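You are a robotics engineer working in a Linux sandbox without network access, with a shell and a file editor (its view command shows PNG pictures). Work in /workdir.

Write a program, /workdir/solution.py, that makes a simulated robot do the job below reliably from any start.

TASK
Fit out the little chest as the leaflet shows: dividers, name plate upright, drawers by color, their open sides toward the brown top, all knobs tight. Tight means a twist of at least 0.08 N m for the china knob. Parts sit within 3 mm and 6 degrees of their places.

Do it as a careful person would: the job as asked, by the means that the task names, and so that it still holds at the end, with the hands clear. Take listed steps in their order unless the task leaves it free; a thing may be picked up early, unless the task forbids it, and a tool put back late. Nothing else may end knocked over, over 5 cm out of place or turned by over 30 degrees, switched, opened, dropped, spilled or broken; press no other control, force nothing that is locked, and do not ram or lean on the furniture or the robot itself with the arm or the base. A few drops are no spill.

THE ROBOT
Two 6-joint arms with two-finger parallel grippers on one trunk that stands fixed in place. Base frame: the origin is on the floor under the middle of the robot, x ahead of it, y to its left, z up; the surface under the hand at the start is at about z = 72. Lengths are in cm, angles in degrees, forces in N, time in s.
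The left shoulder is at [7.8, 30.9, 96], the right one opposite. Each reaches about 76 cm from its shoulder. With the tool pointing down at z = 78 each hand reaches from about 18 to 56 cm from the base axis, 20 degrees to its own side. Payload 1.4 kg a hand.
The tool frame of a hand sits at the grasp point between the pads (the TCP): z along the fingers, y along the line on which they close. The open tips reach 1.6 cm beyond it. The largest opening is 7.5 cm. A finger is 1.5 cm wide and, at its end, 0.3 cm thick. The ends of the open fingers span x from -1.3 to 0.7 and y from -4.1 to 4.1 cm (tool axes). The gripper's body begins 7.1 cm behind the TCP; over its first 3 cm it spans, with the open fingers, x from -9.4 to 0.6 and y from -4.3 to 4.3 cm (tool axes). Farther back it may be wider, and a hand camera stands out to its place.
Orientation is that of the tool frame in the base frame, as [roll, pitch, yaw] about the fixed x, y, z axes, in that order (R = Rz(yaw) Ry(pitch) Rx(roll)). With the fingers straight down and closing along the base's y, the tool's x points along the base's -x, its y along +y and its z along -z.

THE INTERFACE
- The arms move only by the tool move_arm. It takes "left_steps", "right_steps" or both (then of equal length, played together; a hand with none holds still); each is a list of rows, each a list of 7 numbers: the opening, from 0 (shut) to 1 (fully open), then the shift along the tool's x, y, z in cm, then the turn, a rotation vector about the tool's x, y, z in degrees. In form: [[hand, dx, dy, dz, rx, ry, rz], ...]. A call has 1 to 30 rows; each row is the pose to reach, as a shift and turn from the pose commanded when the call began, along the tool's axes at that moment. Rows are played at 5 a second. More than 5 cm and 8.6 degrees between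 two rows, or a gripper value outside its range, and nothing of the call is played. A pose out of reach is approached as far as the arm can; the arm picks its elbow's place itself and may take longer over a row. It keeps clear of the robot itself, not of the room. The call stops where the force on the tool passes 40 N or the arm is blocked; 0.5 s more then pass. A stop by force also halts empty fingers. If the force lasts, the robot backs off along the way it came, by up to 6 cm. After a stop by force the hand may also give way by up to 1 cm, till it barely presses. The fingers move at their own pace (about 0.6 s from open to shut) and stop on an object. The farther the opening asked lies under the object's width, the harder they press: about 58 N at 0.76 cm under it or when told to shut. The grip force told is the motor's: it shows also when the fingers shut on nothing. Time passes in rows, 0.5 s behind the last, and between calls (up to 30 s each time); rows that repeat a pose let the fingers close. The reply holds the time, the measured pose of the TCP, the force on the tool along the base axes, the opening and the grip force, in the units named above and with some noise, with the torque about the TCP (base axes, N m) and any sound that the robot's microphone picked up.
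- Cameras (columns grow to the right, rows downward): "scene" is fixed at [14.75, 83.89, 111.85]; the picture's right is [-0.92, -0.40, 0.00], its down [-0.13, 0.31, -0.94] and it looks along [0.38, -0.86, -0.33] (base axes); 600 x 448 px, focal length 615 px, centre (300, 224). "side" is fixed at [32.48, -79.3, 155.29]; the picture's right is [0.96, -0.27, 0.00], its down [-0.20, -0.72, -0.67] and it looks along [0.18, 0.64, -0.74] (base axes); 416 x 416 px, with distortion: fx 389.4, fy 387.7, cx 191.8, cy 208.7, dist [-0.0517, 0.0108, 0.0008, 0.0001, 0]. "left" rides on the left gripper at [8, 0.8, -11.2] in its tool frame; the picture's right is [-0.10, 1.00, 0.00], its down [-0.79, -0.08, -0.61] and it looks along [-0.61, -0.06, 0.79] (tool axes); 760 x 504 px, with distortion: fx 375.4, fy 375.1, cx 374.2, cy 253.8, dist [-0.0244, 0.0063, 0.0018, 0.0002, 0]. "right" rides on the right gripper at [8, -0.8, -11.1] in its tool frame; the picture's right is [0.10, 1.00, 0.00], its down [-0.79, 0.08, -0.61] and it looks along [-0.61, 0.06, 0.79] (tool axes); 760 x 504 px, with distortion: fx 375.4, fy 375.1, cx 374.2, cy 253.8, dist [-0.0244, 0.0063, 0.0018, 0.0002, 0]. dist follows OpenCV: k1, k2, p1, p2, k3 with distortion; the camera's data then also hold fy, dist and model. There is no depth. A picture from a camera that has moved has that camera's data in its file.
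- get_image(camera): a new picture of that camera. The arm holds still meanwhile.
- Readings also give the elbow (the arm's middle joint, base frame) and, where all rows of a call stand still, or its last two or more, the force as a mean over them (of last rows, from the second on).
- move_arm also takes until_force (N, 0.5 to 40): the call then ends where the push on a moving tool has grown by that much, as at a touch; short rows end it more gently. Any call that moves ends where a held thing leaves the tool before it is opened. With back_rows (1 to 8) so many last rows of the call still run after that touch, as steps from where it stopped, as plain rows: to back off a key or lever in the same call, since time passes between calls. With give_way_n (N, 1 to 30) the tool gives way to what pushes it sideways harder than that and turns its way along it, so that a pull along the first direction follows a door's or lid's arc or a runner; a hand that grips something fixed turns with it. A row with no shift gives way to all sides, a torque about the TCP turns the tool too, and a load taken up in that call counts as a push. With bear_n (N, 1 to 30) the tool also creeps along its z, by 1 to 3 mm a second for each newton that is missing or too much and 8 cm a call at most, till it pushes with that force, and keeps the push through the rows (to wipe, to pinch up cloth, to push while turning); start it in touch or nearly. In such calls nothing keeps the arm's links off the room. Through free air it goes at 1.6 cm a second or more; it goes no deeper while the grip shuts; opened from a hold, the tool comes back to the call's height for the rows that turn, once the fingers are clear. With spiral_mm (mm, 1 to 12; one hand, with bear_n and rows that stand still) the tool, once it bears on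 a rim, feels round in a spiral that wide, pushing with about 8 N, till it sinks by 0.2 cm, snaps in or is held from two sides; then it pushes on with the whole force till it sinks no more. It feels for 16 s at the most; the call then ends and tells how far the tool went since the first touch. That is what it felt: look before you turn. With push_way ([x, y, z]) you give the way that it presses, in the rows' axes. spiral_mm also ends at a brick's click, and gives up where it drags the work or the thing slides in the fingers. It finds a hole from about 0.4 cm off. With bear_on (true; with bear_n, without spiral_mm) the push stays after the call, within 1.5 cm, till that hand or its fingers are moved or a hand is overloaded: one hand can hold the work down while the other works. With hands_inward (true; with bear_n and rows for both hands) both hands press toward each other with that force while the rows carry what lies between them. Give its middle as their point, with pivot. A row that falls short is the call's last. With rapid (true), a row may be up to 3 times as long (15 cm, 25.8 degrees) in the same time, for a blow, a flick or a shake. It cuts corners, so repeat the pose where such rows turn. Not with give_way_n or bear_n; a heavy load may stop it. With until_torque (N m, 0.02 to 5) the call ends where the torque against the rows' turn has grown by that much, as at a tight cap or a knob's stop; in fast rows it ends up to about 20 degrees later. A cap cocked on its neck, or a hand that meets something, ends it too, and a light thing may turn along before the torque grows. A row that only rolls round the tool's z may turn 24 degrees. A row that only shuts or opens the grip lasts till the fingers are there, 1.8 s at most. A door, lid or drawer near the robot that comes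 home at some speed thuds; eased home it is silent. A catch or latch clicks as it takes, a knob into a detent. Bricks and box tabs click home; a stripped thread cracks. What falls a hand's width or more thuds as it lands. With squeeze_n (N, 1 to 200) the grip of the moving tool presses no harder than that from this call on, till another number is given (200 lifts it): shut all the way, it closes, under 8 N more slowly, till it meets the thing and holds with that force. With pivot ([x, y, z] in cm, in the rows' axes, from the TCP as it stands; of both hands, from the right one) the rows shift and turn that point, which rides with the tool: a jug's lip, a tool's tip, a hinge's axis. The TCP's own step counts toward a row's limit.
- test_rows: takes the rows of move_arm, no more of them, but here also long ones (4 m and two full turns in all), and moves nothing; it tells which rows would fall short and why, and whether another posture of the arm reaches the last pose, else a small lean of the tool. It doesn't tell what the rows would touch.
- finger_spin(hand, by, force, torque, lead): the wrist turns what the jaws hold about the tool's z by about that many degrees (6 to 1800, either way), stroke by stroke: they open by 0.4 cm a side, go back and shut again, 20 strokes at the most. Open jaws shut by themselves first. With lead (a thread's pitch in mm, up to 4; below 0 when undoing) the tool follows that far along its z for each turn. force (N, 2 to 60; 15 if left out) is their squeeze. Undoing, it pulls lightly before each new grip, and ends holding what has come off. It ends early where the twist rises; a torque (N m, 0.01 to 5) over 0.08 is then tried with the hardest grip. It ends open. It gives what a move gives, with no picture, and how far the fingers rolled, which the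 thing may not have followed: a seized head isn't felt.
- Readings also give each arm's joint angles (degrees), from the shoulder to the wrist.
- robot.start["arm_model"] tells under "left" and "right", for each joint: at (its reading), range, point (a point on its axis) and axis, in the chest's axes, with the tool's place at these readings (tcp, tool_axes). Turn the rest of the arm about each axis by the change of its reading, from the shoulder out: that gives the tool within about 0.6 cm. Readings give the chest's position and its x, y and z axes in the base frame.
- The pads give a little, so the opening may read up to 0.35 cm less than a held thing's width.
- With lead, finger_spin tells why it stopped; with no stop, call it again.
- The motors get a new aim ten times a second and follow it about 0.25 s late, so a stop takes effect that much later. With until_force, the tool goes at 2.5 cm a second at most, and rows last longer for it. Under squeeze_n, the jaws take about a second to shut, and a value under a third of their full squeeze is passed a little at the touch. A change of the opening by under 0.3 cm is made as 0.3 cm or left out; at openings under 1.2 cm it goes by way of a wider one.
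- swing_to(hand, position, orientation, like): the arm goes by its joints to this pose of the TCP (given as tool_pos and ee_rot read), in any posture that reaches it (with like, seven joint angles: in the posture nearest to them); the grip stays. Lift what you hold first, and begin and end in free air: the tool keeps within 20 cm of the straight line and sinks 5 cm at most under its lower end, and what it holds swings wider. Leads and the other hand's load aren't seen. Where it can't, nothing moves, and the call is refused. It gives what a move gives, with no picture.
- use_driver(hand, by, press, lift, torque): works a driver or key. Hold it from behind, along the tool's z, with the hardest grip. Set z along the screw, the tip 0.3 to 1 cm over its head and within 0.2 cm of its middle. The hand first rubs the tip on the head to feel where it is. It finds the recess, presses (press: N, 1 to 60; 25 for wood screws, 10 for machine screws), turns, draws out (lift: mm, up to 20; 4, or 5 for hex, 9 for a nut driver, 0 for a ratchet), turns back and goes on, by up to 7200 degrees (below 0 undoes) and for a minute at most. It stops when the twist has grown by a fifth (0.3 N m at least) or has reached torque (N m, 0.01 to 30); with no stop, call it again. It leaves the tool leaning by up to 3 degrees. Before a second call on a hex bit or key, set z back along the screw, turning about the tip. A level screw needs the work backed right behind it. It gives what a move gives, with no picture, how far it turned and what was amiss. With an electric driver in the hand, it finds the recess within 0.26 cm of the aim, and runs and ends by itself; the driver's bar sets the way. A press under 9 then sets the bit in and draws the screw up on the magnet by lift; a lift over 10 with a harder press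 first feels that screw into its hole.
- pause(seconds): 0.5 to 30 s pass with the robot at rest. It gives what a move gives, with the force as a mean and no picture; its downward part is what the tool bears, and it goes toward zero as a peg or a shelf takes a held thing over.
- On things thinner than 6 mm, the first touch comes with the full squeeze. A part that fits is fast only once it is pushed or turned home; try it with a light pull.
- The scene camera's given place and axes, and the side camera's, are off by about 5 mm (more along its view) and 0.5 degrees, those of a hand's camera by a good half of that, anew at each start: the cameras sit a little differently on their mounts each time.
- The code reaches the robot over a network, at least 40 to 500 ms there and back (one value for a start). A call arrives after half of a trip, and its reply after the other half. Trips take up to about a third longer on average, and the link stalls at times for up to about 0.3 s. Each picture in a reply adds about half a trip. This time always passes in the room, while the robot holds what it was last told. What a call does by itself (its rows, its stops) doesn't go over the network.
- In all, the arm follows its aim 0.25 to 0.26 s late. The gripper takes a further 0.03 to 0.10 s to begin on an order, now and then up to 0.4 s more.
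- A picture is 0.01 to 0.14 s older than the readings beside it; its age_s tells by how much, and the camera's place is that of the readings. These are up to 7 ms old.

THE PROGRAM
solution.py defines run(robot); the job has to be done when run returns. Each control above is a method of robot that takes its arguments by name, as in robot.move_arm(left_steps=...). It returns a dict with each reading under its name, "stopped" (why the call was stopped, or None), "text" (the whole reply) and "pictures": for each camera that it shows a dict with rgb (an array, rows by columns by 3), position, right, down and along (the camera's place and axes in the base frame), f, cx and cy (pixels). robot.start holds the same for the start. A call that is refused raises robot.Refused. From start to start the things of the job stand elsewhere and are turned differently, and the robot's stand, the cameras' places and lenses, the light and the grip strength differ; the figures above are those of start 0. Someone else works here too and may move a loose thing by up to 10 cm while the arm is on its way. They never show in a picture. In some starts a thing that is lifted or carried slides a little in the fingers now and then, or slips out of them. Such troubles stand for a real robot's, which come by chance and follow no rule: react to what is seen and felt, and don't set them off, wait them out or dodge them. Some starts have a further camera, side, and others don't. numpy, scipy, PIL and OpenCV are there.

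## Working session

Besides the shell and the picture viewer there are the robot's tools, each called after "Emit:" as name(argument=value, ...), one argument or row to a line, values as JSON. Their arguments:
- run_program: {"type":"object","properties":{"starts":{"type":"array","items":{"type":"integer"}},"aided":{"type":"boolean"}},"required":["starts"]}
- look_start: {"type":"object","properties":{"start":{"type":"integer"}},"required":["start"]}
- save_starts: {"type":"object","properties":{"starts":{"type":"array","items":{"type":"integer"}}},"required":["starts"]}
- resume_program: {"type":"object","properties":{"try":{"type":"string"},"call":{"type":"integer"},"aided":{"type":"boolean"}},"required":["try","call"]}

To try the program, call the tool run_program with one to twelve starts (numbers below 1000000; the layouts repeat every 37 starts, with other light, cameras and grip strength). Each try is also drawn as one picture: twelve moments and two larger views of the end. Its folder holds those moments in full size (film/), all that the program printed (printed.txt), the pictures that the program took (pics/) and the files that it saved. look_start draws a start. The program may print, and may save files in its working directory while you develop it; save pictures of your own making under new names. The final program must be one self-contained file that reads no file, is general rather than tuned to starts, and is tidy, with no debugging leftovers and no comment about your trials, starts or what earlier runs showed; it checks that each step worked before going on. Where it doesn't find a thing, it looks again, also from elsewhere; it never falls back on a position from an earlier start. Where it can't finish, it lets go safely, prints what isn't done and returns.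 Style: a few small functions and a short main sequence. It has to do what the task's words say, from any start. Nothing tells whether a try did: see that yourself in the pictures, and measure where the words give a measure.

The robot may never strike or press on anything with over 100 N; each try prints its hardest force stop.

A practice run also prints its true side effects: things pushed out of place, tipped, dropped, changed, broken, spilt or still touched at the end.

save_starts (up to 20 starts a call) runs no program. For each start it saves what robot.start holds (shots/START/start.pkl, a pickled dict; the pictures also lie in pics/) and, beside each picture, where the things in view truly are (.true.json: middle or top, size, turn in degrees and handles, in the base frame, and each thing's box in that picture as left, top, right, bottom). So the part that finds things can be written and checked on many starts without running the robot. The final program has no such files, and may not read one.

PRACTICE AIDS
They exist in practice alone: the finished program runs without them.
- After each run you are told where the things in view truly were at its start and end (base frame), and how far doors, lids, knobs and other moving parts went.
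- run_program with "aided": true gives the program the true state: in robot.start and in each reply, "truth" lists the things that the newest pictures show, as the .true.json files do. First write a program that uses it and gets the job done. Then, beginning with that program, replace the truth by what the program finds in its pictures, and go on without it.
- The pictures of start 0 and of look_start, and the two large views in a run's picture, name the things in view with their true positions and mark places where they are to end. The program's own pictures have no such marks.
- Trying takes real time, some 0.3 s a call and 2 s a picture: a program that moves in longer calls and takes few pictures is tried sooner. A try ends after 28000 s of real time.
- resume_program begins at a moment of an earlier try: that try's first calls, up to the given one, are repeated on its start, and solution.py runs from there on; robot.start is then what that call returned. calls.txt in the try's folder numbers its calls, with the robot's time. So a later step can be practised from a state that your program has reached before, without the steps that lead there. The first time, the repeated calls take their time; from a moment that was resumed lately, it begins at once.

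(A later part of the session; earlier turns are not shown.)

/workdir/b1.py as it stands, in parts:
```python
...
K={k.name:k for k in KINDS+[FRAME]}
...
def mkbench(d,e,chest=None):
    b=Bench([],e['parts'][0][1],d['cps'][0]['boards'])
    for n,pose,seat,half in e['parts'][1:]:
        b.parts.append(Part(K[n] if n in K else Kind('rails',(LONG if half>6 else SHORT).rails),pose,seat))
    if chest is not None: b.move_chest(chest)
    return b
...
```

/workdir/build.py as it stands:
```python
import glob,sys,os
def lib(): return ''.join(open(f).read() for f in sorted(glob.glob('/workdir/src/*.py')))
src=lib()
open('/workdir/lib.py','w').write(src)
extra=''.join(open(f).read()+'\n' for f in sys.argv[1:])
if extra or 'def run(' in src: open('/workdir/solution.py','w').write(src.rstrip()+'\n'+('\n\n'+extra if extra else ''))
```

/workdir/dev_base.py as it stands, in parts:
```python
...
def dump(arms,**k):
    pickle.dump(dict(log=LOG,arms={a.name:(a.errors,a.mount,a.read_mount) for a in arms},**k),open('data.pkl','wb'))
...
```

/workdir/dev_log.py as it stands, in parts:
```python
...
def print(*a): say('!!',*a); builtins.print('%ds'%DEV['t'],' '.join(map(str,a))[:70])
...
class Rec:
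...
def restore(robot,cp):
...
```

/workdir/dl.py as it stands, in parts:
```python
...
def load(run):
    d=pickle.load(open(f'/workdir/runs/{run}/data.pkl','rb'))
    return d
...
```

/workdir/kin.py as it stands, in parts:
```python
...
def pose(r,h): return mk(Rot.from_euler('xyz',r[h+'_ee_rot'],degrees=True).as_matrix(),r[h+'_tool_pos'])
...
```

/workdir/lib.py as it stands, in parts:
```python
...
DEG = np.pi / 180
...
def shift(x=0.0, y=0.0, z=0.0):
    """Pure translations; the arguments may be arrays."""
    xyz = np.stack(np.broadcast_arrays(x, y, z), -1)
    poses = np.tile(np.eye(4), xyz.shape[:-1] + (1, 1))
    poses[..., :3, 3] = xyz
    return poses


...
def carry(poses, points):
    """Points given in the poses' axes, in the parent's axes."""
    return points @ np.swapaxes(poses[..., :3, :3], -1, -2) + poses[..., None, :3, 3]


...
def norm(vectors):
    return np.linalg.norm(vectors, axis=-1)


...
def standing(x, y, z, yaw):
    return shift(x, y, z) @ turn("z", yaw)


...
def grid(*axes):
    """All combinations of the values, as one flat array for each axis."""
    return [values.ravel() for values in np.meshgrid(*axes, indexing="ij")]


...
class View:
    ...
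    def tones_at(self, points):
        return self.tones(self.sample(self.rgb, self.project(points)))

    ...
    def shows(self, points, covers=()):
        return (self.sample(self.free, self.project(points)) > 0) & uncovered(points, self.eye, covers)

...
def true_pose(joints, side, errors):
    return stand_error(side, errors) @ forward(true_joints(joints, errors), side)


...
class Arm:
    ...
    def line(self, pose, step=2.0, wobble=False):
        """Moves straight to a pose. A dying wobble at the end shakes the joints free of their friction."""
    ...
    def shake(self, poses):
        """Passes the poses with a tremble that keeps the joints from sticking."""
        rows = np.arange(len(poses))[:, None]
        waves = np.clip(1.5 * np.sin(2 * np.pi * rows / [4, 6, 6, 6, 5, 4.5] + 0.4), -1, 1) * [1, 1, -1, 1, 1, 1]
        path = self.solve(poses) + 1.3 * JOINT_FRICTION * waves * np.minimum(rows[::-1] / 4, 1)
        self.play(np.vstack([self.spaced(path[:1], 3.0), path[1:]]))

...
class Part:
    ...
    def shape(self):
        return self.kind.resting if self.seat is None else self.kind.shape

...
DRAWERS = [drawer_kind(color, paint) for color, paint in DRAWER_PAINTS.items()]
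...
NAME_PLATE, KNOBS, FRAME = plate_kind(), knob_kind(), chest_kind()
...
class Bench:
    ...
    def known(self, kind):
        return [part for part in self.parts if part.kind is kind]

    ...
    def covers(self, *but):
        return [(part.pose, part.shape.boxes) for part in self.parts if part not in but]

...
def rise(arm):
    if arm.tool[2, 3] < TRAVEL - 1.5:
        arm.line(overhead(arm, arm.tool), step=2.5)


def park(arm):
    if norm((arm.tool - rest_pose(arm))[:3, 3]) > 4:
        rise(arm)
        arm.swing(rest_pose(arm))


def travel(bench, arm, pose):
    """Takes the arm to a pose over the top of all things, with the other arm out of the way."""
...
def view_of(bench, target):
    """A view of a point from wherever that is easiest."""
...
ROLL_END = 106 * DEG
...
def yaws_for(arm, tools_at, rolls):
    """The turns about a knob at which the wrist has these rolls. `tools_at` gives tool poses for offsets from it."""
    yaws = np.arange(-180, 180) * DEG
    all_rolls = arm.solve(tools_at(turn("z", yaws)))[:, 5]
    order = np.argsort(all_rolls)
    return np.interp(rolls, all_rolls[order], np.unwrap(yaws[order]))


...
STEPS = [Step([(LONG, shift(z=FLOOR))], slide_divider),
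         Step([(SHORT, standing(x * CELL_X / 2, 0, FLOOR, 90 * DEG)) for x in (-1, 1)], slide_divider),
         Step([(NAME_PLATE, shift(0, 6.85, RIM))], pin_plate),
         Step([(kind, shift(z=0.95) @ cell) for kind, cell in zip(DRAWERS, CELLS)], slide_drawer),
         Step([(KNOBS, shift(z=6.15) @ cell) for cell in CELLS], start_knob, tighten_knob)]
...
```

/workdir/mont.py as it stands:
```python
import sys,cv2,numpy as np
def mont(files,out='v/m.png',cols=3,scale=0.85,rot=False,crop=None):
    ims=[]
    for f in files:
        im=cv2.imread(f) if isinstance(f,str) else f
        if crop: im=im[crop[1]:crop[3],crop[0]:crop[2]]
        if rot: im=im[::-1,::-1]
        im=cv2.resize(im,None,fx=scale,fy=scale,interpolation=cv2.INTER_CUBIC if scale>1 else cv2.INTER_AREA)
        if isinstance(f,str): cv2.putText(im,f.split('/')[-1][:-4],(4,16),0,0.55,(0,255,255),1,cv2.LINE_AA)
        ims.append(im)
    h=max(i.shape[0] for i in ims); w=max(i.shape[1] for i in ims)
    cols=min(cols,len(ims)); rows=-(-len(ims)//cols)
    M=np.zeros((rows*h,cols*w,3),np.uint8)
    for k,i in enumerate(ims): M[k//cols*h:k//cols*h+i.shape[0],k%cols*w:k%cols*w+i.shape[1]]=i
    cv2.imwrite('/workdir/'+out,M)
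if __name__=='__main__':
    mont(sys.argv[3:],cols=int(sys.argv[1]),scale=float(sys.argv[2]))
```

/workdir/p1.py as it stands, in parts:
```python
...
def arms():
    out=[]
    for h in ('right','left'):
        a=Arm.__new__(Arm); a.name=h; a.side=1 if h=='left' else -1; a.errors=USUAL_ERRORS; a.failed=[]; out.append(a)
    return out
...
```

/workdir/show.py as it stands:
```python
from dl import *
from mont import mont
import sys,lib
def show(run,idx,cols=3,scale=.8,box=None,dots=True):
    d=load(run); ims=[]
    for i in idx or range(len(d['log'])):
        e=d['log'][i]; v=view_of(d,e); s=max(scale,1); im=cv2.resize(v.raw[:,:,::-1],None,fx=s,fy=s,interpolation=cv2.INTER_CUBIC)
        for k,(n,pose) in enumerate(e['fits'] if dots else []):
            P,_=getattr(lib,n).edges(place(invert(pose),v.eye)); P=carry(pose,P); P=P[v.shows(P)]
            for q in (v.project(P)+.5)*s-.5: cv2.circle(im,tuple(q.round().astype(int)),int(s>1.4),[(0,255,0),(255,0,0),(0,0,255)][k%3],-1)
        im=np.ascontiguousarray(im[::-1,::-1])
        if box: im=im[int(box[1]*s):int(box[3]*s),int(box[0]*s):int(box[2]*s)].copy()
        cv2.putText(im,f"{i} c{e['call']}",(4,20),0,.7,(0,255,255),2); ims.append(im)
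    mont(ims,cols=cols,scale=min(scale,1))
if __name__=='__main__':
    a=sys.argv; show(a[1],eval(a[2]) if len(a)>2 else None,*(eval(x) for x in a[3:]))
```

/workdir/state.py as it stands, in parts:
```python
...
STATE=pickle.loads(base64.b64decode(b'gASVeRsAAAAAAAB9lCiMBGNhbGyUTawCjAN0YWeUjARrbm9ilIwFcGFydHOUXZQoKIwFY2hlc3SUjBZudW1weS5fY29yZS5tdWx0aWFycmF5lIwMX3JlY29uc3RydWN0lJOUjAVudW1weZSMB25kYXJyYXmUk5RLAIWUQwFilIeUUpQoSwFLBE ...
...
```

View /workdir/v/m.png

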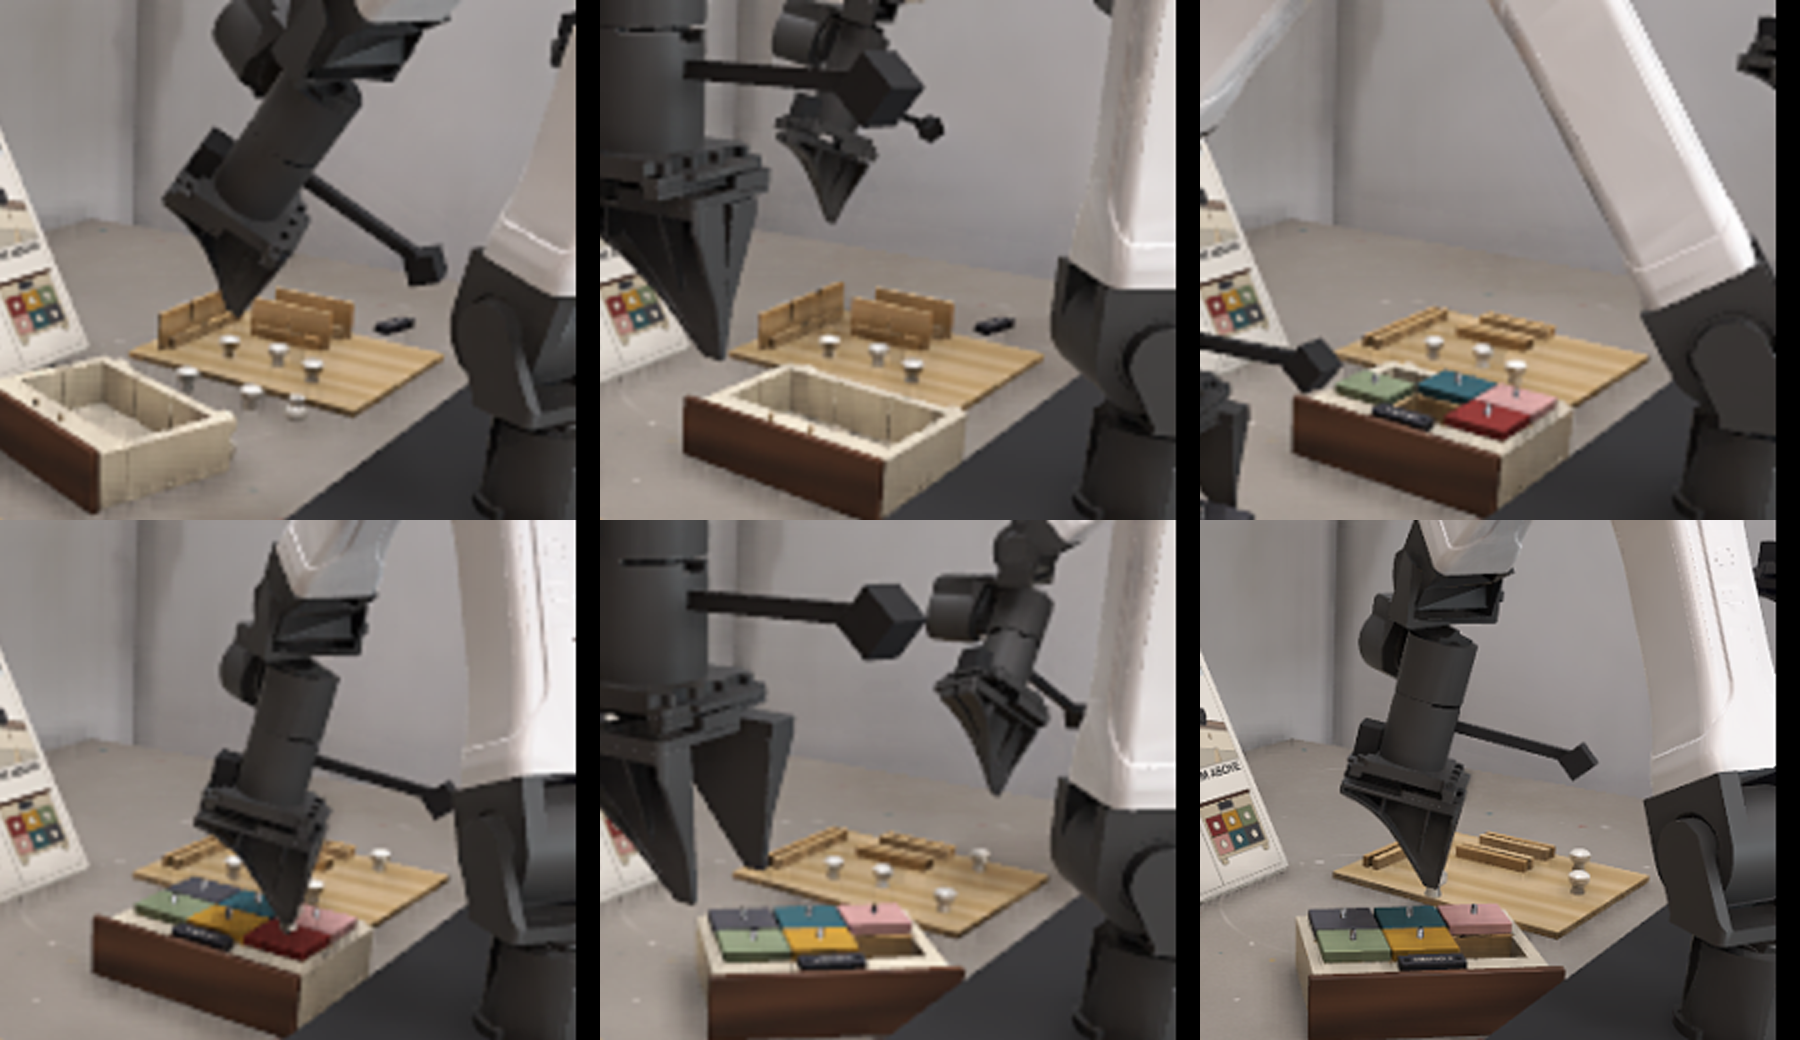

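```bash
cd /workdir && cat > dev_x.py <<'E'
def run(robot):
    robot=Rec(robot); b=restore(robot,STATE); a=b.arms[0]; P=builtins.print
    def st(tag): P(tag,a.tool[:3,3],(a.joints-a.aim)/DEG,a.reply['right_force'],a.reply['right_torque'])
    for J in ([46.14,26.93,120.63,-7.83,15.68,17.74],):
        tool=true_pose(np.array(J)*DEG,-1,a.errors); a.opening=.3
        travel(b,a,tool); st('hover')
        for dz in (0,-1,-2,-2.5,-3,-3.4):
            try:
                a.line(shift(z=dz)@tool,step=.3); st('line %.1f'%dz)
                a.shake(np.tile(shift(z=dz)@tool,(12,1,1))); st('shake')
            except Trouble as t: P(dz,t); st('stop')
        try:
            a.line(tool); a.shake(shift(z=np.interp(np.arange(16),[0,9],[-.3,-3]))@tool); st('desc')
        except Trouble as t: P(t); st('stop')
    seat=b.chest.pose@STEPS[4].jobs[5][1]
    at=lambda o: seat@o@KNOBS.grips[0].pose
    travel(b,a,at(standing(0,0,5,yaws_for(a,at,-ROLL_END)))); st('over')
    try: park(a)
    except Trouble as t: P(t,a.joints/DEG,a.reply['text'][-600:]); st('park')
E
python build.py dev_log.py state.py dev_x.py
```

```text
(no output)
```

Emit:
resume_program(
  try="032_start14",
  call=684,
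  aided=true,
)

```text
start 14: the program ran to its end; ended at 1288 s after 24 calls; force stops 0; side effects: none; picture: runs/036_start14/film.png
truly, at the start (base frame, cm): little chest frame middle [47.9, 15.0, 74.9], turned -18.0 degrees; long divider middle [58.2, -17.8, 75.1], turned -91.0 degrees; short divider middle [48.5, -21.2, 75.1], turned -1.0 degrees; short divider middle [48.4, -26.5, 75.1], turned -1.0 degrees; name plate middle [41.9, -35.6, 72.5], turned -104.0 degrees; red mini drawer middle [46.5, 38.5, 76.0], turned -90.0 degrees; yellow mini drawer middle [53.3, 51.5, 76.0], turned -85.0 degrees; green mini drawer middle [39.8, 58.1, 75.1], turned 159.0 degrees; pink mini drawer middle [57.6, 27.3, 74.4], turned 17.0 degrees; teal mini drawer middle [46.5, 48.5, 76.0], turned 90.0 degrees; grey mini drawer middle [36.4, 42.1, 76.0], turned 9.0 degrees; china knob middle [50.5, -3.0, 73.2], turned -2.0 degrees; china knob middle [51.2, -12.3, 74.1], turned -140.0 degrees; china knob middle [42.6, -2.6, 73.2], turned -144.0 degrees; china knob middle [45.6, -13.4, 74.1], turned -154.0 degrees; china knob middle [37.6, -2.7, 73.2], turned 104.0 degrees
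truly, at the end (base frame, cm): little chest frame middle [37.8, 8.2, 74.9], turned 0.0 degrees; name plate middle [37.9, 14.3, 77.6], turned 0.0 degrees; red mini drawer middle [31.9, 10.1, 76.0], turned 0.0 degrees; yellow mini drawer middle [37.9, 10.0, 76.0], turned 0.0 degrees; green mini drawer middle [43.7, 10.0, 76.0], turned 0.0 degrees; pink mini drawer middle [31.9, 5.0, 76.0], turned 0.0 degrees; teal mini drawer middle [37.8, 4.9, 76.0], turned 0.0 degrees; grey mini drawer middle [43.8, 4.8, 76.0], turned 0.0 degrees; china knob middle [50.5, -3.0, 73.2], turned -2.0 degrees; china knob middle [50.7, -12.4, 74.1], turned -141.0 degrees; china knob middle [42.6, -2.6, 73.2], turned -144.0 degrees; china knob middle [45.1, -13.3, 74.1], turned -155.0 degrees; china knob middle [39.1, -24.9, 74.1], turned -24.0 degrees; china knob middle [40.2, -11.0, 74.1], turned -162.0 degrees; drawer board middle [46.5, 43.5, 72.4], turned -90.0 degrees
hover [36.   -3.88 77.87] [-0.04 -0.79 -0.03  0.27 -0.38 -0.1 ] [1.2, 0.6, 3.9] [-0.07, 0.13, 0.09]
line 0.0 [36.01 -3.89 77.88] [-0.06 -0.81 -0.03  0.29 -0.39 -0.12] [0.8, 0.1, 2.1] [-0.03, 0.08, 0.01]
shake [35.74 -4.22 77.08] [ 0.02  0.39  0.22 -0.09 -0.11 -0.06] [0.4, 0.9, -1.7] [-0.02, 0.0, 0.05]
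line -1.0 [36.02 -4.05 76.74] [-0.11 -0.62  0.01  0.34 -0.1  -0.07] [-1.2, -0.9, 3.7] [-0.12, 0.04, 0.01]
shake [35.94 -4.15 76.04] [-0.11  0.76 -0.19 -0.18 -0.1  -0.11] [1.4, 1.5, -3.2] [-0.03, 0.01, -0.01]
line -2.0 [36.03 -3.88 75.88] [ 0.05 -0.8  -0.05  0.35 -0.1  -0.08] [-0.2, -1.1, 3.1] [-0.06, 0.08, 0.09]
shake [35.79 -4.12 75.15] [ 0.    0.38 -0.11  0.28 -0.21  0.1 ] [1.8, 1.2, -1.4] [-0.01, -0.03, -0.02]
line -2.5 [35.97 -3.93 75.26] [-0.02 -0.65 -0.07  0.47 -0.26  0.01] [0.7, -0.5, 2.5] [-0.04, 0.04, 0.03]
shake [35.77 -4.25 74.52] [-0.02  0.59  0.1  -0.11 -0.07 -0.06] [-0.4, -0.5, -2.6] [0.09, -0.08, -0.06]
line -3.0 [35.84 -4.18 74.54] [-0.06 -0.48  0.18  0.52 -0.12 -0.1 ] [-0.8, -0.2, 1.7] [-0.05, 0.07, -0.01]
shake [35.81 -4.11 74.08] [ 0.13  0.61 -0.17  0.06  0.06  0.03] [1.4, 1.5, -0.4] [0.04, 0.0, 0.03]
line -3.4 [35.9  -4.11 74.14] [-0.   -0.37  0.03  0.49  0.   -0.01] [0.5, 1.4, 1.1] [-0.08, 0.07, 0.0]
shake [35.82 -4.29 73.92] [ 0.01 -0.03  0.18  0.29  0.23 -0.14] [-0.7, -0.4, 0.2] [-0.04, 0.04, -0.02]
desc [36.   -3.99 74.48] [-0.03 -0.03  0.04 -0.32 -0.08  0.07] [1.2, 0.6, -0.6] [0.0, -0.01, -0.02]
over [43.94  4.59 86.28] [ 0.14 -3.41  5.57 -3.06  0.27  0.43] [-9.5, -7.7, -0.7] [-0.01, -0.07, -0.06]
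```

```bash
cd /workdir && python - <<'E'
from dl import *
d=load('034_start14'); e=d['log'][-1]; J=(e['joints']/DEG).round(2).tolist(); print(J)
open('dev_x.py','w').write('''
def run(robot):
    robot=Rec(robot); b=restore(robot,STATE); a=b.arms[0]; P=builtins.print
    def st(tag): P(tag,a.tool[:3,3],a.joints/DEG,(a.joints-a.aim)/DEG,a.reply['right_force'],[l for l in a.reply['text'].split('\\n') if not l.startswith(('left','right_','chest'))])
    tool=true_pose(np.array(%s)*DEG,-1,a.errors); a.opening=.46
    travel(b,a,tool); st('hover')
    a.shake(shift(z=np.linspace(0,-2,9))@tool); st('down')
    a.line(a.tool @ shift(z=-5), step=1.5); st('back')
    rise(a); st('rise')
    try: park(a)
    except Trouble as t: P(t)
    st('park')
'''%J)
E
python build.py dev_log.py state.py dev_x.py
```

```text
[42.92, 66.4, 20.76, 94.55, -13.46, -106.71]
```

Emit:
resume_program(
  try="032_start14",
  call=684,
)

```text
start 14: the program ran to its end; ended at 1258 s after 10 calls; force stops 0; side effects: none; picture: runs/037_start14/film.png
truly, at the start (base frame, cm): little chest frame middle [47.9, 15.0, 74.9], turned -18.0 degrees; long divider middle [58.2, -17.8, 75.1], turned -91.0 degrees; short divider middle [48.5, -21.2, 75.1], turned -1.0 degrees; short divider middle [48.4, -26.5, 75.1], turned -1.0 degrees; name plate middle [41.9, -35.6, 72.5], turned -104.0 degrees; red mini drawer middle [46.5, 38.5, 76.0], turned -90.0 degrees; yellow mini drawer middle [53.3, 51.5, 76.0], turned -85.0 degrees; green mini drawer middle [39.8, 58.1, 75.1], turned 159.0 degrees; pink mini drawer middle [57.6, 27.3, 74.4], turned 17.0 degrees; teal mini drawer middle [46.5, 48.5, 76.0], turned 90.0 degrees; grey mini drawer middle [36.4, 42.1, 76.0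], turned 9.0 degrees; china knob middle [50.5, -3.0, 73.2], turned -2.0 degrees; china knob middle [51.2, -12.3, 74.1], turned -140.0 degrees; china knob middle [42.6, -2.6, 73.2], turned -144.0 degrees; china knob middle [45.6, -13.4, 74.1], turned -154.0 degrees; china knob middle [37.6, -2.7, 73.2], turned 104.0 degrees
truly, at the end (base frame, cm): little chest frame middle [37.8, 8.2, 74.9], turned 0.0 degrees; name plate middle [37.9, 14.3, 77.6], turned 0.0 degrees; red mini drawer middle [31.9, 10.1, 76.0], turned 0.0 degrees; yellow mini drawer middle [37.9, 10.0, 76.0], turned 0.0 degrees; green mini drawer middle [43.7, 10.0, 76.0], turned 0.0 degrees; pink mini drawer middle [31.9, 5.0, 76.0], turned 0.0 degrees; teal mini drawer middle [37.8, 4.9, 76.0], turned 0.0 degrees; grey mini drawer middle [43.8, 4.8, 76.0], turned 0.0 degrees; china knob middle [50.5, -3.0, 73.2], turned -2.0 degrees; china knob middle [50.7, -12.4, 74.1], turned -141.0 degrees; china knob middle [42.6, -2.6, 73.2], turned -144.0 degrees; china knob middle [45.1, -13.3, 74.1], turned -155.0 degrees; china knob middle [39.1, -24.9, 74.1], turned -24.0 degrees; china knob middle [40.2, -11.0, 74.1], turned -162.0 degrees; drawer board middle [46.5, 43.5, 72.4], turned -90.0 degrees
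hover [44.31  3.98 83.79] [  42.59   65.59   21.26   94.97  -13.13 -106.49] [-0.33 -0.81  0.5   0.41  0.33  0.22] [-11.3, -9.6, -0.4] ['time: 1247.8', "right joints allow a turn about the tool's z of: [10.0, -10.0]", 'stops so far: 2, the hardest at 40 N']
down [44.1   4.25 81.52] [  42.9    66.29   25.04   90.8   -13.45 -106.54] [-0.06 -0.02 -0.44  0.88  0.01  0.13] [-4.9, -4.0, -0.7] ['time: 1250.3', "right joints allow a turn about the tool's z of: [10.0, -10.0]", 'stops so far: 2, the hardest at 40 N']
back [44.53  3.63 85.93] [  41.99   67.21   13.2   101.71  -13.38 -107.42] [ 0.3  -6.52 14.06 -7.86  0.01  0.35] [1.1, 2.0, -0.2] ['time: 1251.8', "right joints allow a turn about the tool's z of: [0.0, -10.0]", 'stops so far: 2, the hardest at 40 N']
rise [43.    2.26 86.9 ] [  42.     57.43   29.91   95.48  -13.37 -107.37] [-0.    0.94 -0.39  0.14  0.01  0.03] [10.7, 11.0, 1.4] ['time: 1252.6', "right joints allow a turn about the tool's z of: [20.0, -10.0]", 'stops so far: 2, the hardest at 40 N']
park [ 22.12 -47.87  97.95] [-41.23   0.51  91.68  88.52  -1.27 -45.24] [ 0.25  0.45 -0.31  0.44 -0.39 -0.58] [5.0, -4.0, 2.6] ['time: 1257.5', "right joints allow a turn about the tool's z of: [170.0, -70.0]", 'stops so far: 2, the hardest at 40 N']
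```

```bash
cd /workdir && for s in 5 1; do grep -B6 "isn't where" runs/032_start$s/log.txt | cut -c1-170; done; grep -B8 -A1 '!! yellow' runs/032_start14/log.txt | cut -c1-170; grep -B7 '!! \(yellow\|knob: no\|knob: the fing\)' runs/032_start12/log.txt | cut -c1-190
```

```text
378/710s   let go tz 0.05 [-4.7, 5.1, 0.6]
381/714s   HEIGHT #118 pink drawer 0.14 T[33.2, -1.4, 76.0] y7 t0
381/714s CP 9 teal drawer
389/725s  close q0.66 vote 2.1 pics [119, 120]
389/725s LOCATE teal drawer [41.5 44.  75.5] l0 y89 T[41.5, 43.5, 76.0] y90 t0
389/725s  plan left w4.9 slant0 lean0 roll-64 room36 -> SEAT [39.  -0.7] l0
394/732s !! teal drawer: it isn't where it was
--
426/784s   let go tz -0.02 [-2.5, 2.0, -0.1]
429/788s   HEIGHT #130 grey drawer 0.15 T[44.9, 0.0, 76.0] y7 t0
429/788s CP 11 teal drawer
437/800s  close q0.82 vote 2.0 pics [131, 132]
437/800s LOCATE teal drawer [41.6 44.  75.5] l0 y89 T[41.5, 43.5, 76.0] y90 t0
437/800s  plan left w4.9 slant0 lean0 roll-64 room36 -> SEAT [39.3 -0.7] l0
443/811s !! teal drawer: it isn't where it was
391/704s   let go tz 0.10 [3.2, -1.1, 1.6]
394/707s   HEIGHT #122 pink drawer 0.09 T[35.2, 17.3, 76.0] y-90 t0
394/707s CP 9 teal drawer
402/719s  close q0.87 vote 2.0 pics [123, 124]
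402/719s LOCATE teal drawer [40.5 43.8 75.5] l0 y97 T[40.5, 43.6, 76.0] y98 t0
402/719s  plan left w4.9 slant0 lean0 roll-64 room39 -> SEAT [35.2 11.4] l0
407/725s !! teal drawer: it isn't where it was
362/704s   let go tz -0.05 [-0.8, 0.6, 1.0]
365/707s   HEIGHT #114 red drawer 0.18 T[31.9, 10.0, 76.0] y0 t1
365/707s CP 6 yellow drawer
373/719s  close q0.84 vote 0.4 pics [115, 116]
381/732s  close q0.86 vote -0.4 pics [117, 118]
389/745s  close q0.86 vote -0.1 pics [119, 120]
397/759s  close q0.89 vote 0.1 pics [121, 122]
405/772s  close q0.85 vote -0.3 pics [123, 124]
405/772s !! yellow drawer: it can't be made out
409/779s CP 7 green drawer
335/648s   let go tz -0.03 [0.9, -0.4, 6.1]
345/661s  close q0.80 vote 4.0 pics [105, 106]
345/661s LOCATE yellow drawer [29.3 26.9 74.5] l85 y-179 T[29.0, 27.0, 74.4] y-180 t87
345/661s  plan left w5.7 slant45 lean-8 roll-44 room47 -> stand [29.5 24. ] l0
349/670s   sight #107 [-0.23  0.06  0.19] paint 1.00
351/671s   sight #108 [-0.01 -0.13  0.03] paint 1.00
352/675s   stop: stopped in row 13 (left hand): the arm was blocked; the commanded pose is now the measured one
352/675s !! yellow drawer: stopped in row 13 (left hand): the arm was blocked; the commanded pose is now the measured one
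--
719/1392s     stroke to -60 tz -0.06 F [-0.2, -0.3, 0.3]
724/1401s     regrip #203 cq0.73 [ 0.  -0.1 -0.1] [-0.05 -0.01 -0.04] gap 2.21 T[28.9, 6.9, 79.4] y176 t1
725/1403s   stop: stopped in row 3 (right hand): the torque grew by the amount asked; the commanded pose is now the measured one
725/1403s     stroke to -101 tz -0.12 F [-0.5, -2.1, 0.4]
727/1405s CP 13 knob
735/1415s  close q0.88 vote inf pics [204, 205]
735/1415s LOCATE knob [20.8 -2.2 73. ] l178 y-73 T[20.8, -2.5, 73.2] y66 t180
735/1415s !! knob: no hand can take it there
737/1423s CP 14 knob
746/1440s  close q0.83 vote inf pics [206, 207]
746/1440s LOCATE knob [20.7 -2.7 73. ] l179 y22 T[20.8, -2.5, 73.2] y66 t180
746/1440s !! knob: no hand can take it there
748/1447s CP 15 knob
755/1457s  close q0.87 vote inf pics [208, 209]
755/1457s LOCATE knob [20.7 -2.7 73. ] l178 y87 T[20.8, -2.5, 73.2] y66 t180
755/1457s  plan right w2.3 slant138 lean-8 roll-108 room9 -> stand [ 29.5 -21.5] l100
761/1475s   sight #210 [-0.59  0.65  0.04] paint 0.97
763/1476s   sight #211 [ 0.66 -0.27  0.24] paint 0.74
765/1481s !! knob: the fingers didn't close on it
770/1488s CP 16 knob
777/1496s  close q0.65 vote inf pics [212, 213]
784/1508s  close q0.89 vote inf pics [214, 215]
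784/1508s LOCATE knob [19.4 -2.  73. ] l178 y-132 T[19.4, -2.2, 73.2] y121 t180
784/1508s !! knob: no hand can take it there
```

```bash
cd /workdir && cat b1.py | head -40; python show.py 032_start5 "[119,121,133]" 3 .8; cp v/m.png v/m1.png; python show.py 032_start14 "[115,116,117,118,119,120,121,122,123,124,173,174]" 4 .6; grep -A2 "CP 11" runs/032_start14/log.txt | cut -c1-150
```

```text
# chest fit benchmark
from dl import *
import sys,time,lib
RUNS=['031_start%d'%s for s in (5,33,26,2,7,10)]
K={k.name:k for k in KINDS+[FRAME]}
def true_chest(e):
    T=[t for t in e['truth'] or [] if 'chest' in t['name']]
    return T and standing(*T[0]['centre'][:2],TABLE,T[0]['yaw']*DEG)@shift(0,-.75)
def mkbench(d,e,chest=None):
    b=Bench([],e['parts'][0][1],d['cps'][0]['boards'])
    for n,pose,seat,half in e['parts'][1:]:
        b.parts.append(Part(K[n] if n in K else Kind('rails',(LONG if half>6 else SHORT).rails),pose,seat))
    if chest is not None: b.move_chest(chest)
    return b
def cases(run,every=2):
    d=load(run); inner=None; k=0
    for i,e in enumerate(d['log']):
        names=[n for n,_ in e['fits']]
        if 'CHEST' not in names: continue
        tool=true_pose(e['joints'],1 if e['h']=='left' else -1,d['arms'][e['h']][0])
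        if names[0]!='CHEST': inner=names[0],invert(tool)@e['fits'][0][1]
        t=true_chest(e); k+=1
        if k%every or not len(t): continue
        b=mkbench(d,e,t)
        bad=any(abs(x['centre'][2]-76)>.6 and norm(np.array(x['centre'][:2])-t[:2,3])<9 and x['centre'][2]<79.6 for x in e['truth'] if 'drawer' in x['name']) and names[0]=='KNOB'
        if inner and e['gap']>.2:
            c=[p for p in b.parts if p.seat is None and p.kind.shape is getattr(lib,inner[0])]
            if c: min(c,key=lambda p:norm(p.pose[:3,3]-tool[:3,3])).pose=tool@inner[1]
        if not bad or every==1: yield i,e,view_of(d,e),b,t
if __name__=='__main__':
    rng=np.random.default_rng(0); out=[]
    for run in RUNS[int(sys.argv[1])::2]:
        R=[];t0=time.time()
        for i,e,v,b,t in cases(run):
            b.move_chest(t@standing(*rng.normal(size=2)*float(sys.argv[2]),0,rng.normal()*DEG))
            try: q=see_chest(b,v)
            except Trouble: q=0
            w=to_twist(invert(t)@b.chest.pose@shift(z=5)); w[2]-=5; w[3:]/=DEG
            old=to_twist(invert(t)@dict(e['fits'])['CHEST']@shift(z=5))
            R.append([i,len(b.fitted()),q or 0,*w,*old[:2]])
590/1073s CP 11 yellow drawer
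598/1084s  close q0.80 vote -1.9 pics [173, 174]
598/1084s LOCATE yellow drawer [53.2 51.6 75.5] l0 y-84 T[53.3, 51.5, 76.0] y-85 t0
```

View /workdir/v/m1.png

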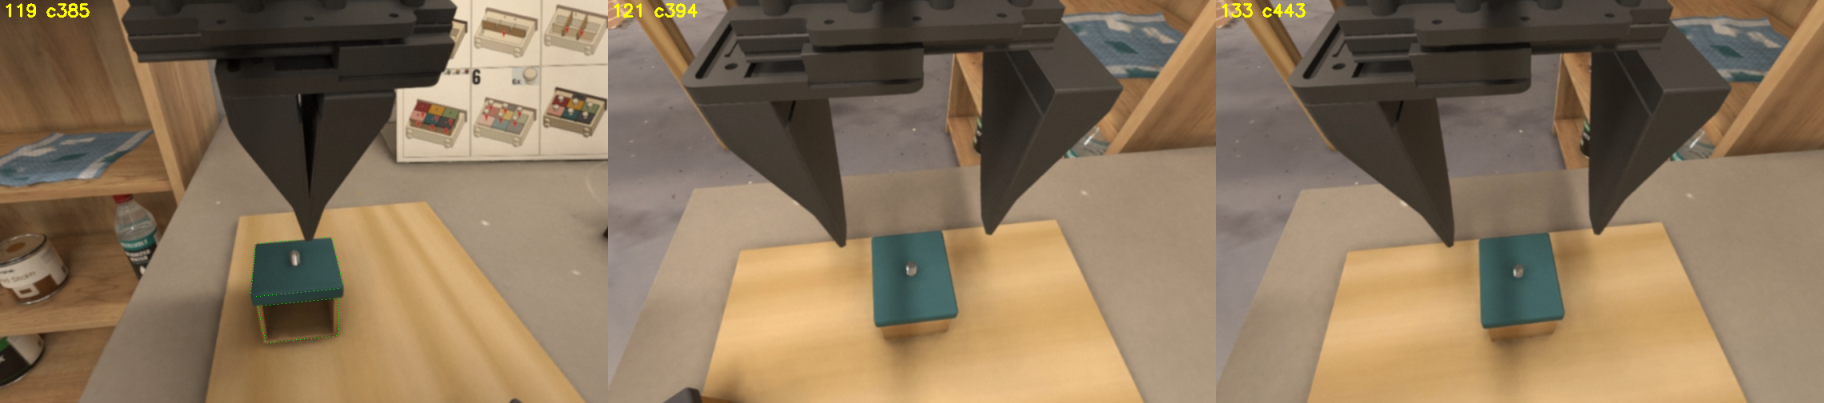

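View /workdir/v/m.png

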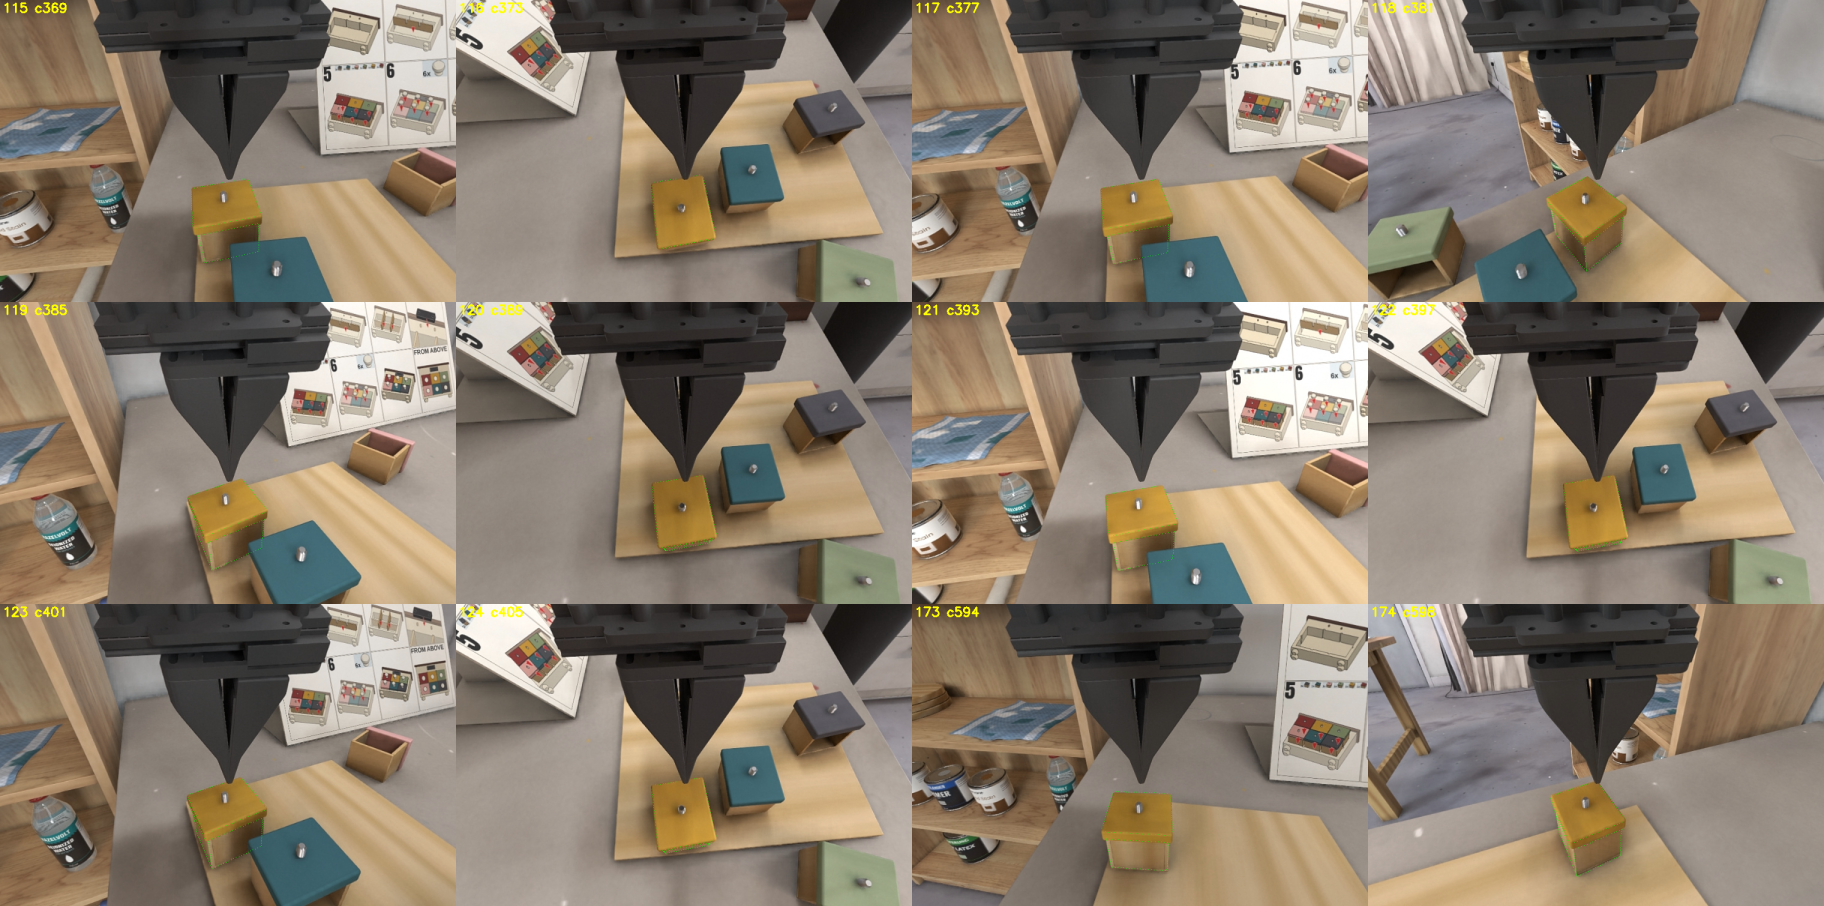

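```bash
cd /workdir && cat > b9.py <<'E'
from b1 import *
import glob,collections
R=collections.defaultdict(list)
cube = np.c_[*grid(*[np.linspace(0, 1, 5)] * 3)]
for r in sorted(glob.glob('runs/032_*')):
    d=load(r[5:])
    for i,e in enumerate(d['log']):
        if not e['parts'] or not e['truth']: continue
        v=None
        for t in e['truth']:
            k=[k for k in DRAWERS if k.name.split()[0] in t['name'] and 'mini' in t['name']]
            if not k or t['tilt']>3 or t['centre'][2]>76.1: continue
            k=k[0]; pose=standing(*t['centre'][:2],t['centre'][2]-3.1,t['yaw']*DEG)
            if norm(pose[:2,3]-e['parts'][0][1][:2,3])<10: continue
            if v is None: v=view_of(d,e); v.white=d['white'][e['h']]; b=mkbench(d,e)
            if norm(v.eye-pose[:3,3])>33: continue
            low,high=k.shape.boxes[0]; skin=carry(pose, low + (high - low) * cube[(cube % 1 == 0).sum(1) == 1])
            s=v.shows(skin,[*b.covers(*b.known(k)),(pose,k.shape.boxes)])
            if s.sum()<12 or 4.6<e['gap']<5.9: continue
            R[k.name].append([int(r.split('start')[1]),i,*np.median(v.tones_at(skin)[s],0)])
pickle.dump(dict(R),open('paints.pkl','wb'))
for k,a in R.items():
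    a=np.array(a); print(k,K[k].paint,len(a),'med',np.median(a[:,2:],0),'lo',np.percentile(a[:,2:],2,0),'hi',np.percentile(a[:,2:],98,0))
    for s in np.unique(a[:,0]): print('   ',int(s),np.median(a[a[:,0]==s,2:],0),a[a[:,0]==s,2:].min(0),a[a[:,0]==s,2:].max(0))
E
python b9.py
```

```text
red drawer (-0.72, 0.78, 0.41) 44 med [-0.96  0.79  0.43] lo [-1.28  0.22  0.38] hi [-0.57  0.82  0.46]
    0 [-1.15  0.79  0.43] [-1.31  0.43  0.38] [-0.59  0.79  0.43]
    1 [-1.03  0.79  0.45] [-1.21  0.73  0.37] [-0.59  0.81  0.46]
    5 [-1.05  0.82  0.44] [-1.06  0.79  0.41] [-0.88  0.82  0.46]
    6 [-0.88  0.74  0.41] [-1.26  0.23  0.38] [-0.63  0.79  0.47]
    12 [-0.67  0.49  0.43] [-1.05  0.22  0.38] [-0.59  0.82  0.46]
    14 [-0.97  0.82  0.43] [-1.04  0.8   0.4 ] [-0.86  0.83  0.45]
    20 [-0.85  0.79  0.41] [-1.08  0.77  0.39] [-0.69  0.8   0.42]
    33 [-0.62  0.25  0.44] [-0.85  0.24  0.41] [-0.49  0.79  0.46]
pink drawer (0.0, 0.2, 0.07) 71 med [-0.2  0.2  0.1] lo [-0.43  0.14  0.04] hi [0.17 0.26 0.31]
    0 [-0.21  0.21  0.09] [-0.5   0.17  0.05] [0.17 0.26 0.25]
    1 [-0.21  0.23  0.12] [-0.4   0.18  0.08] [0.02 0.27 0.18]
    5 [-0.1   0.22  0.1 ] [-0.31  0.19  0.05] [0.17 0.26 0.19]
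    6 [-0.32  0.23  0.31] [-0.44  0.13  0.26] [-0.22  0.24  0.35]
    12 [-0.11  0.2   0.12] [-0.4   0.19  0.04] [0.15 0.25 0.2 ]
    14 [-0.27  0.22  0.13] [-0.38  0.2   0.06] [-0.01  0.25  0.16]
    20 [-0.09  0.19  0.07] [-0.26  0.09  0.01] [0.21 0.21 0.09]
    33 [-0.15  0.18  0.13] [-0.29  0.17  0.1 ] [-0.04  0.22  0.27]
grey drawer (-0.62, -0.02, -0.12) 96 med [-0.85 -0.   -0.08] lo [-1.26 -0.03 -0.13] hi [-0.35  0.14  0.28]
    0 [-1.01  0.01 -0.08] [-1.28 -0.03 -0.13] [-0.69  0.14  0.25]
    1 [-0.96  0.02 -0.03] [-1.03 -0.02 -0.12] [-0.56  0.17  0.26]
    5 [-0.95  0.   -0.07] [-1.25 -0.02 -0.12] [-0.57  0.04  0.  ]
    6 [-0.81 -0.   -0.1 ] [-1.25 -0.03 -0.13] [-0.37  0.16  0.29]
    12 [-0.91 -0.01 -0.09] [-0.98 -0.02 -0.12] [-0.33  0.07  0.16]
    14 [-0.8  -0.01 -0.08] [-1.02 -0.03 -0.12] [-0.52  0.05  0.02]
    20 [-0.8  -0.02 -0.12] [-1.11 -0.03 -0.13] [-0.3   0.02 -0.03]
    33 [-0.71  0.01 -0.03] [-1.03 -0.02 -0.13] [-0.42  0.13  0.29]
yellow drawer (-0.36, 0.2, 0.87) 63 med [-0.51  0.22  0.91] lo [-1.17  0.16  0.44] hi [-0.19  0.27  1.03]
    0 [-0.61  0.22  0.85] [-1.13  0.18  0.61] [-0.19  0.24  0.94]
    5 [-0.87  0.21  0.54] [-1.44  0.2   0.48] [-0.41  0.24  0.91]
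    6 [-0.64  0.24  0.92] [-1.07  0.2   0.53] [-0.35  0.28  1.05]
    12 [-0.7   0.26  0.92] [-0.73  0.24  0.9 ] [-0.63  0.26  0.97]
    14 [-0.43  0.22  0.91] [-0.57  0.19  0.57] [-0.22  0.25  0.97]
    20 [-0.58  0.2   0.92] [-0.79  0.15  0.51] [-0.26  0.22  0.95]
    33 [-0.38  0.19  0.46] [-0.51  0.19  0.42] [-0.16  0.2   0.87]
teal drawer (-0.6, -0.47, -0.36) 147 med [-0.72 -0.43 -0.29] lo [-1.17 -0.48 -0.38] hi [-0.42  0.18  0.4 ]
    0 [-0.9  -0.42 -0.28] [-1.17 -0.46 -0.34] [-0.44  0.    0.1 ]
    1 [-0.76 -0.45 -0.3 ] [-1.06 -0.47 -0.38] [-0.47  0.16  0.39]
    5 [-0.72 -0.42 -0.27] [-1.08 -0.47 -0.38] [-0.46  0.19  0.4 ]
    6 [-0.87 -0.32 -0.2 ] [-1.31 -0.45 -0.34] [-0.41  0.17  0.4 ]
    12 [-0.73 -0.44 -0.32] [-0.86 -0.48 -0.39] [-0.42  0.18  0.4 ]
    14 [-0.58 -0.47 -0.35] [-0.69 -0.49 -0.38] [-0.4  -0.36 -0.25]
    20 [-0.69 -0.47 -0.35] [-0.96 -0.48 -0.37] [-0.45 -0.02  0.17]
    33 [-0.68 -0.    0.11] [-1.1  -0.48 -0.38] [-0.42  0.12  0.3 ]
green drawer (-0.26, -0.12, 0.1) 50 med [-0.52 -0.06  0.18] lo [-0.94 -0.12  0.1 ] hi [-0.14  0.17  0.39]
    0 [-0.82 -0.1   0.12] [-0.89 -0.11  0.1 ] [-0.51 -0.03  0.18]
    1 [-0.38 -0.1   0.13] [-0.5  -0.11  0.1 ] [-0.19 -0.08  0.14]
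    5 [-0.46 -0.1   0.15] [-0.93 -0.12  0.1 ] [-0.13  0.17  0.41]
    6 [-0.59 -0.05  0.19] [-1.02 -0.09  0.13] [-0.31  0.14  0.3 ]
    14 [-0.61 -0.02  0.19] [-0.86 -0.12  0.1 ] [-0.14  0.03  0.29]
    20 [-0.58 -0.11  0.13] [-0.82 -0.14  0.09] [-0.29  0.05  0.22]
    33 [-0.51 -0.03  0.25] [-0.68 -0.04  0.21] [-0.36  0.17  0.36]
```

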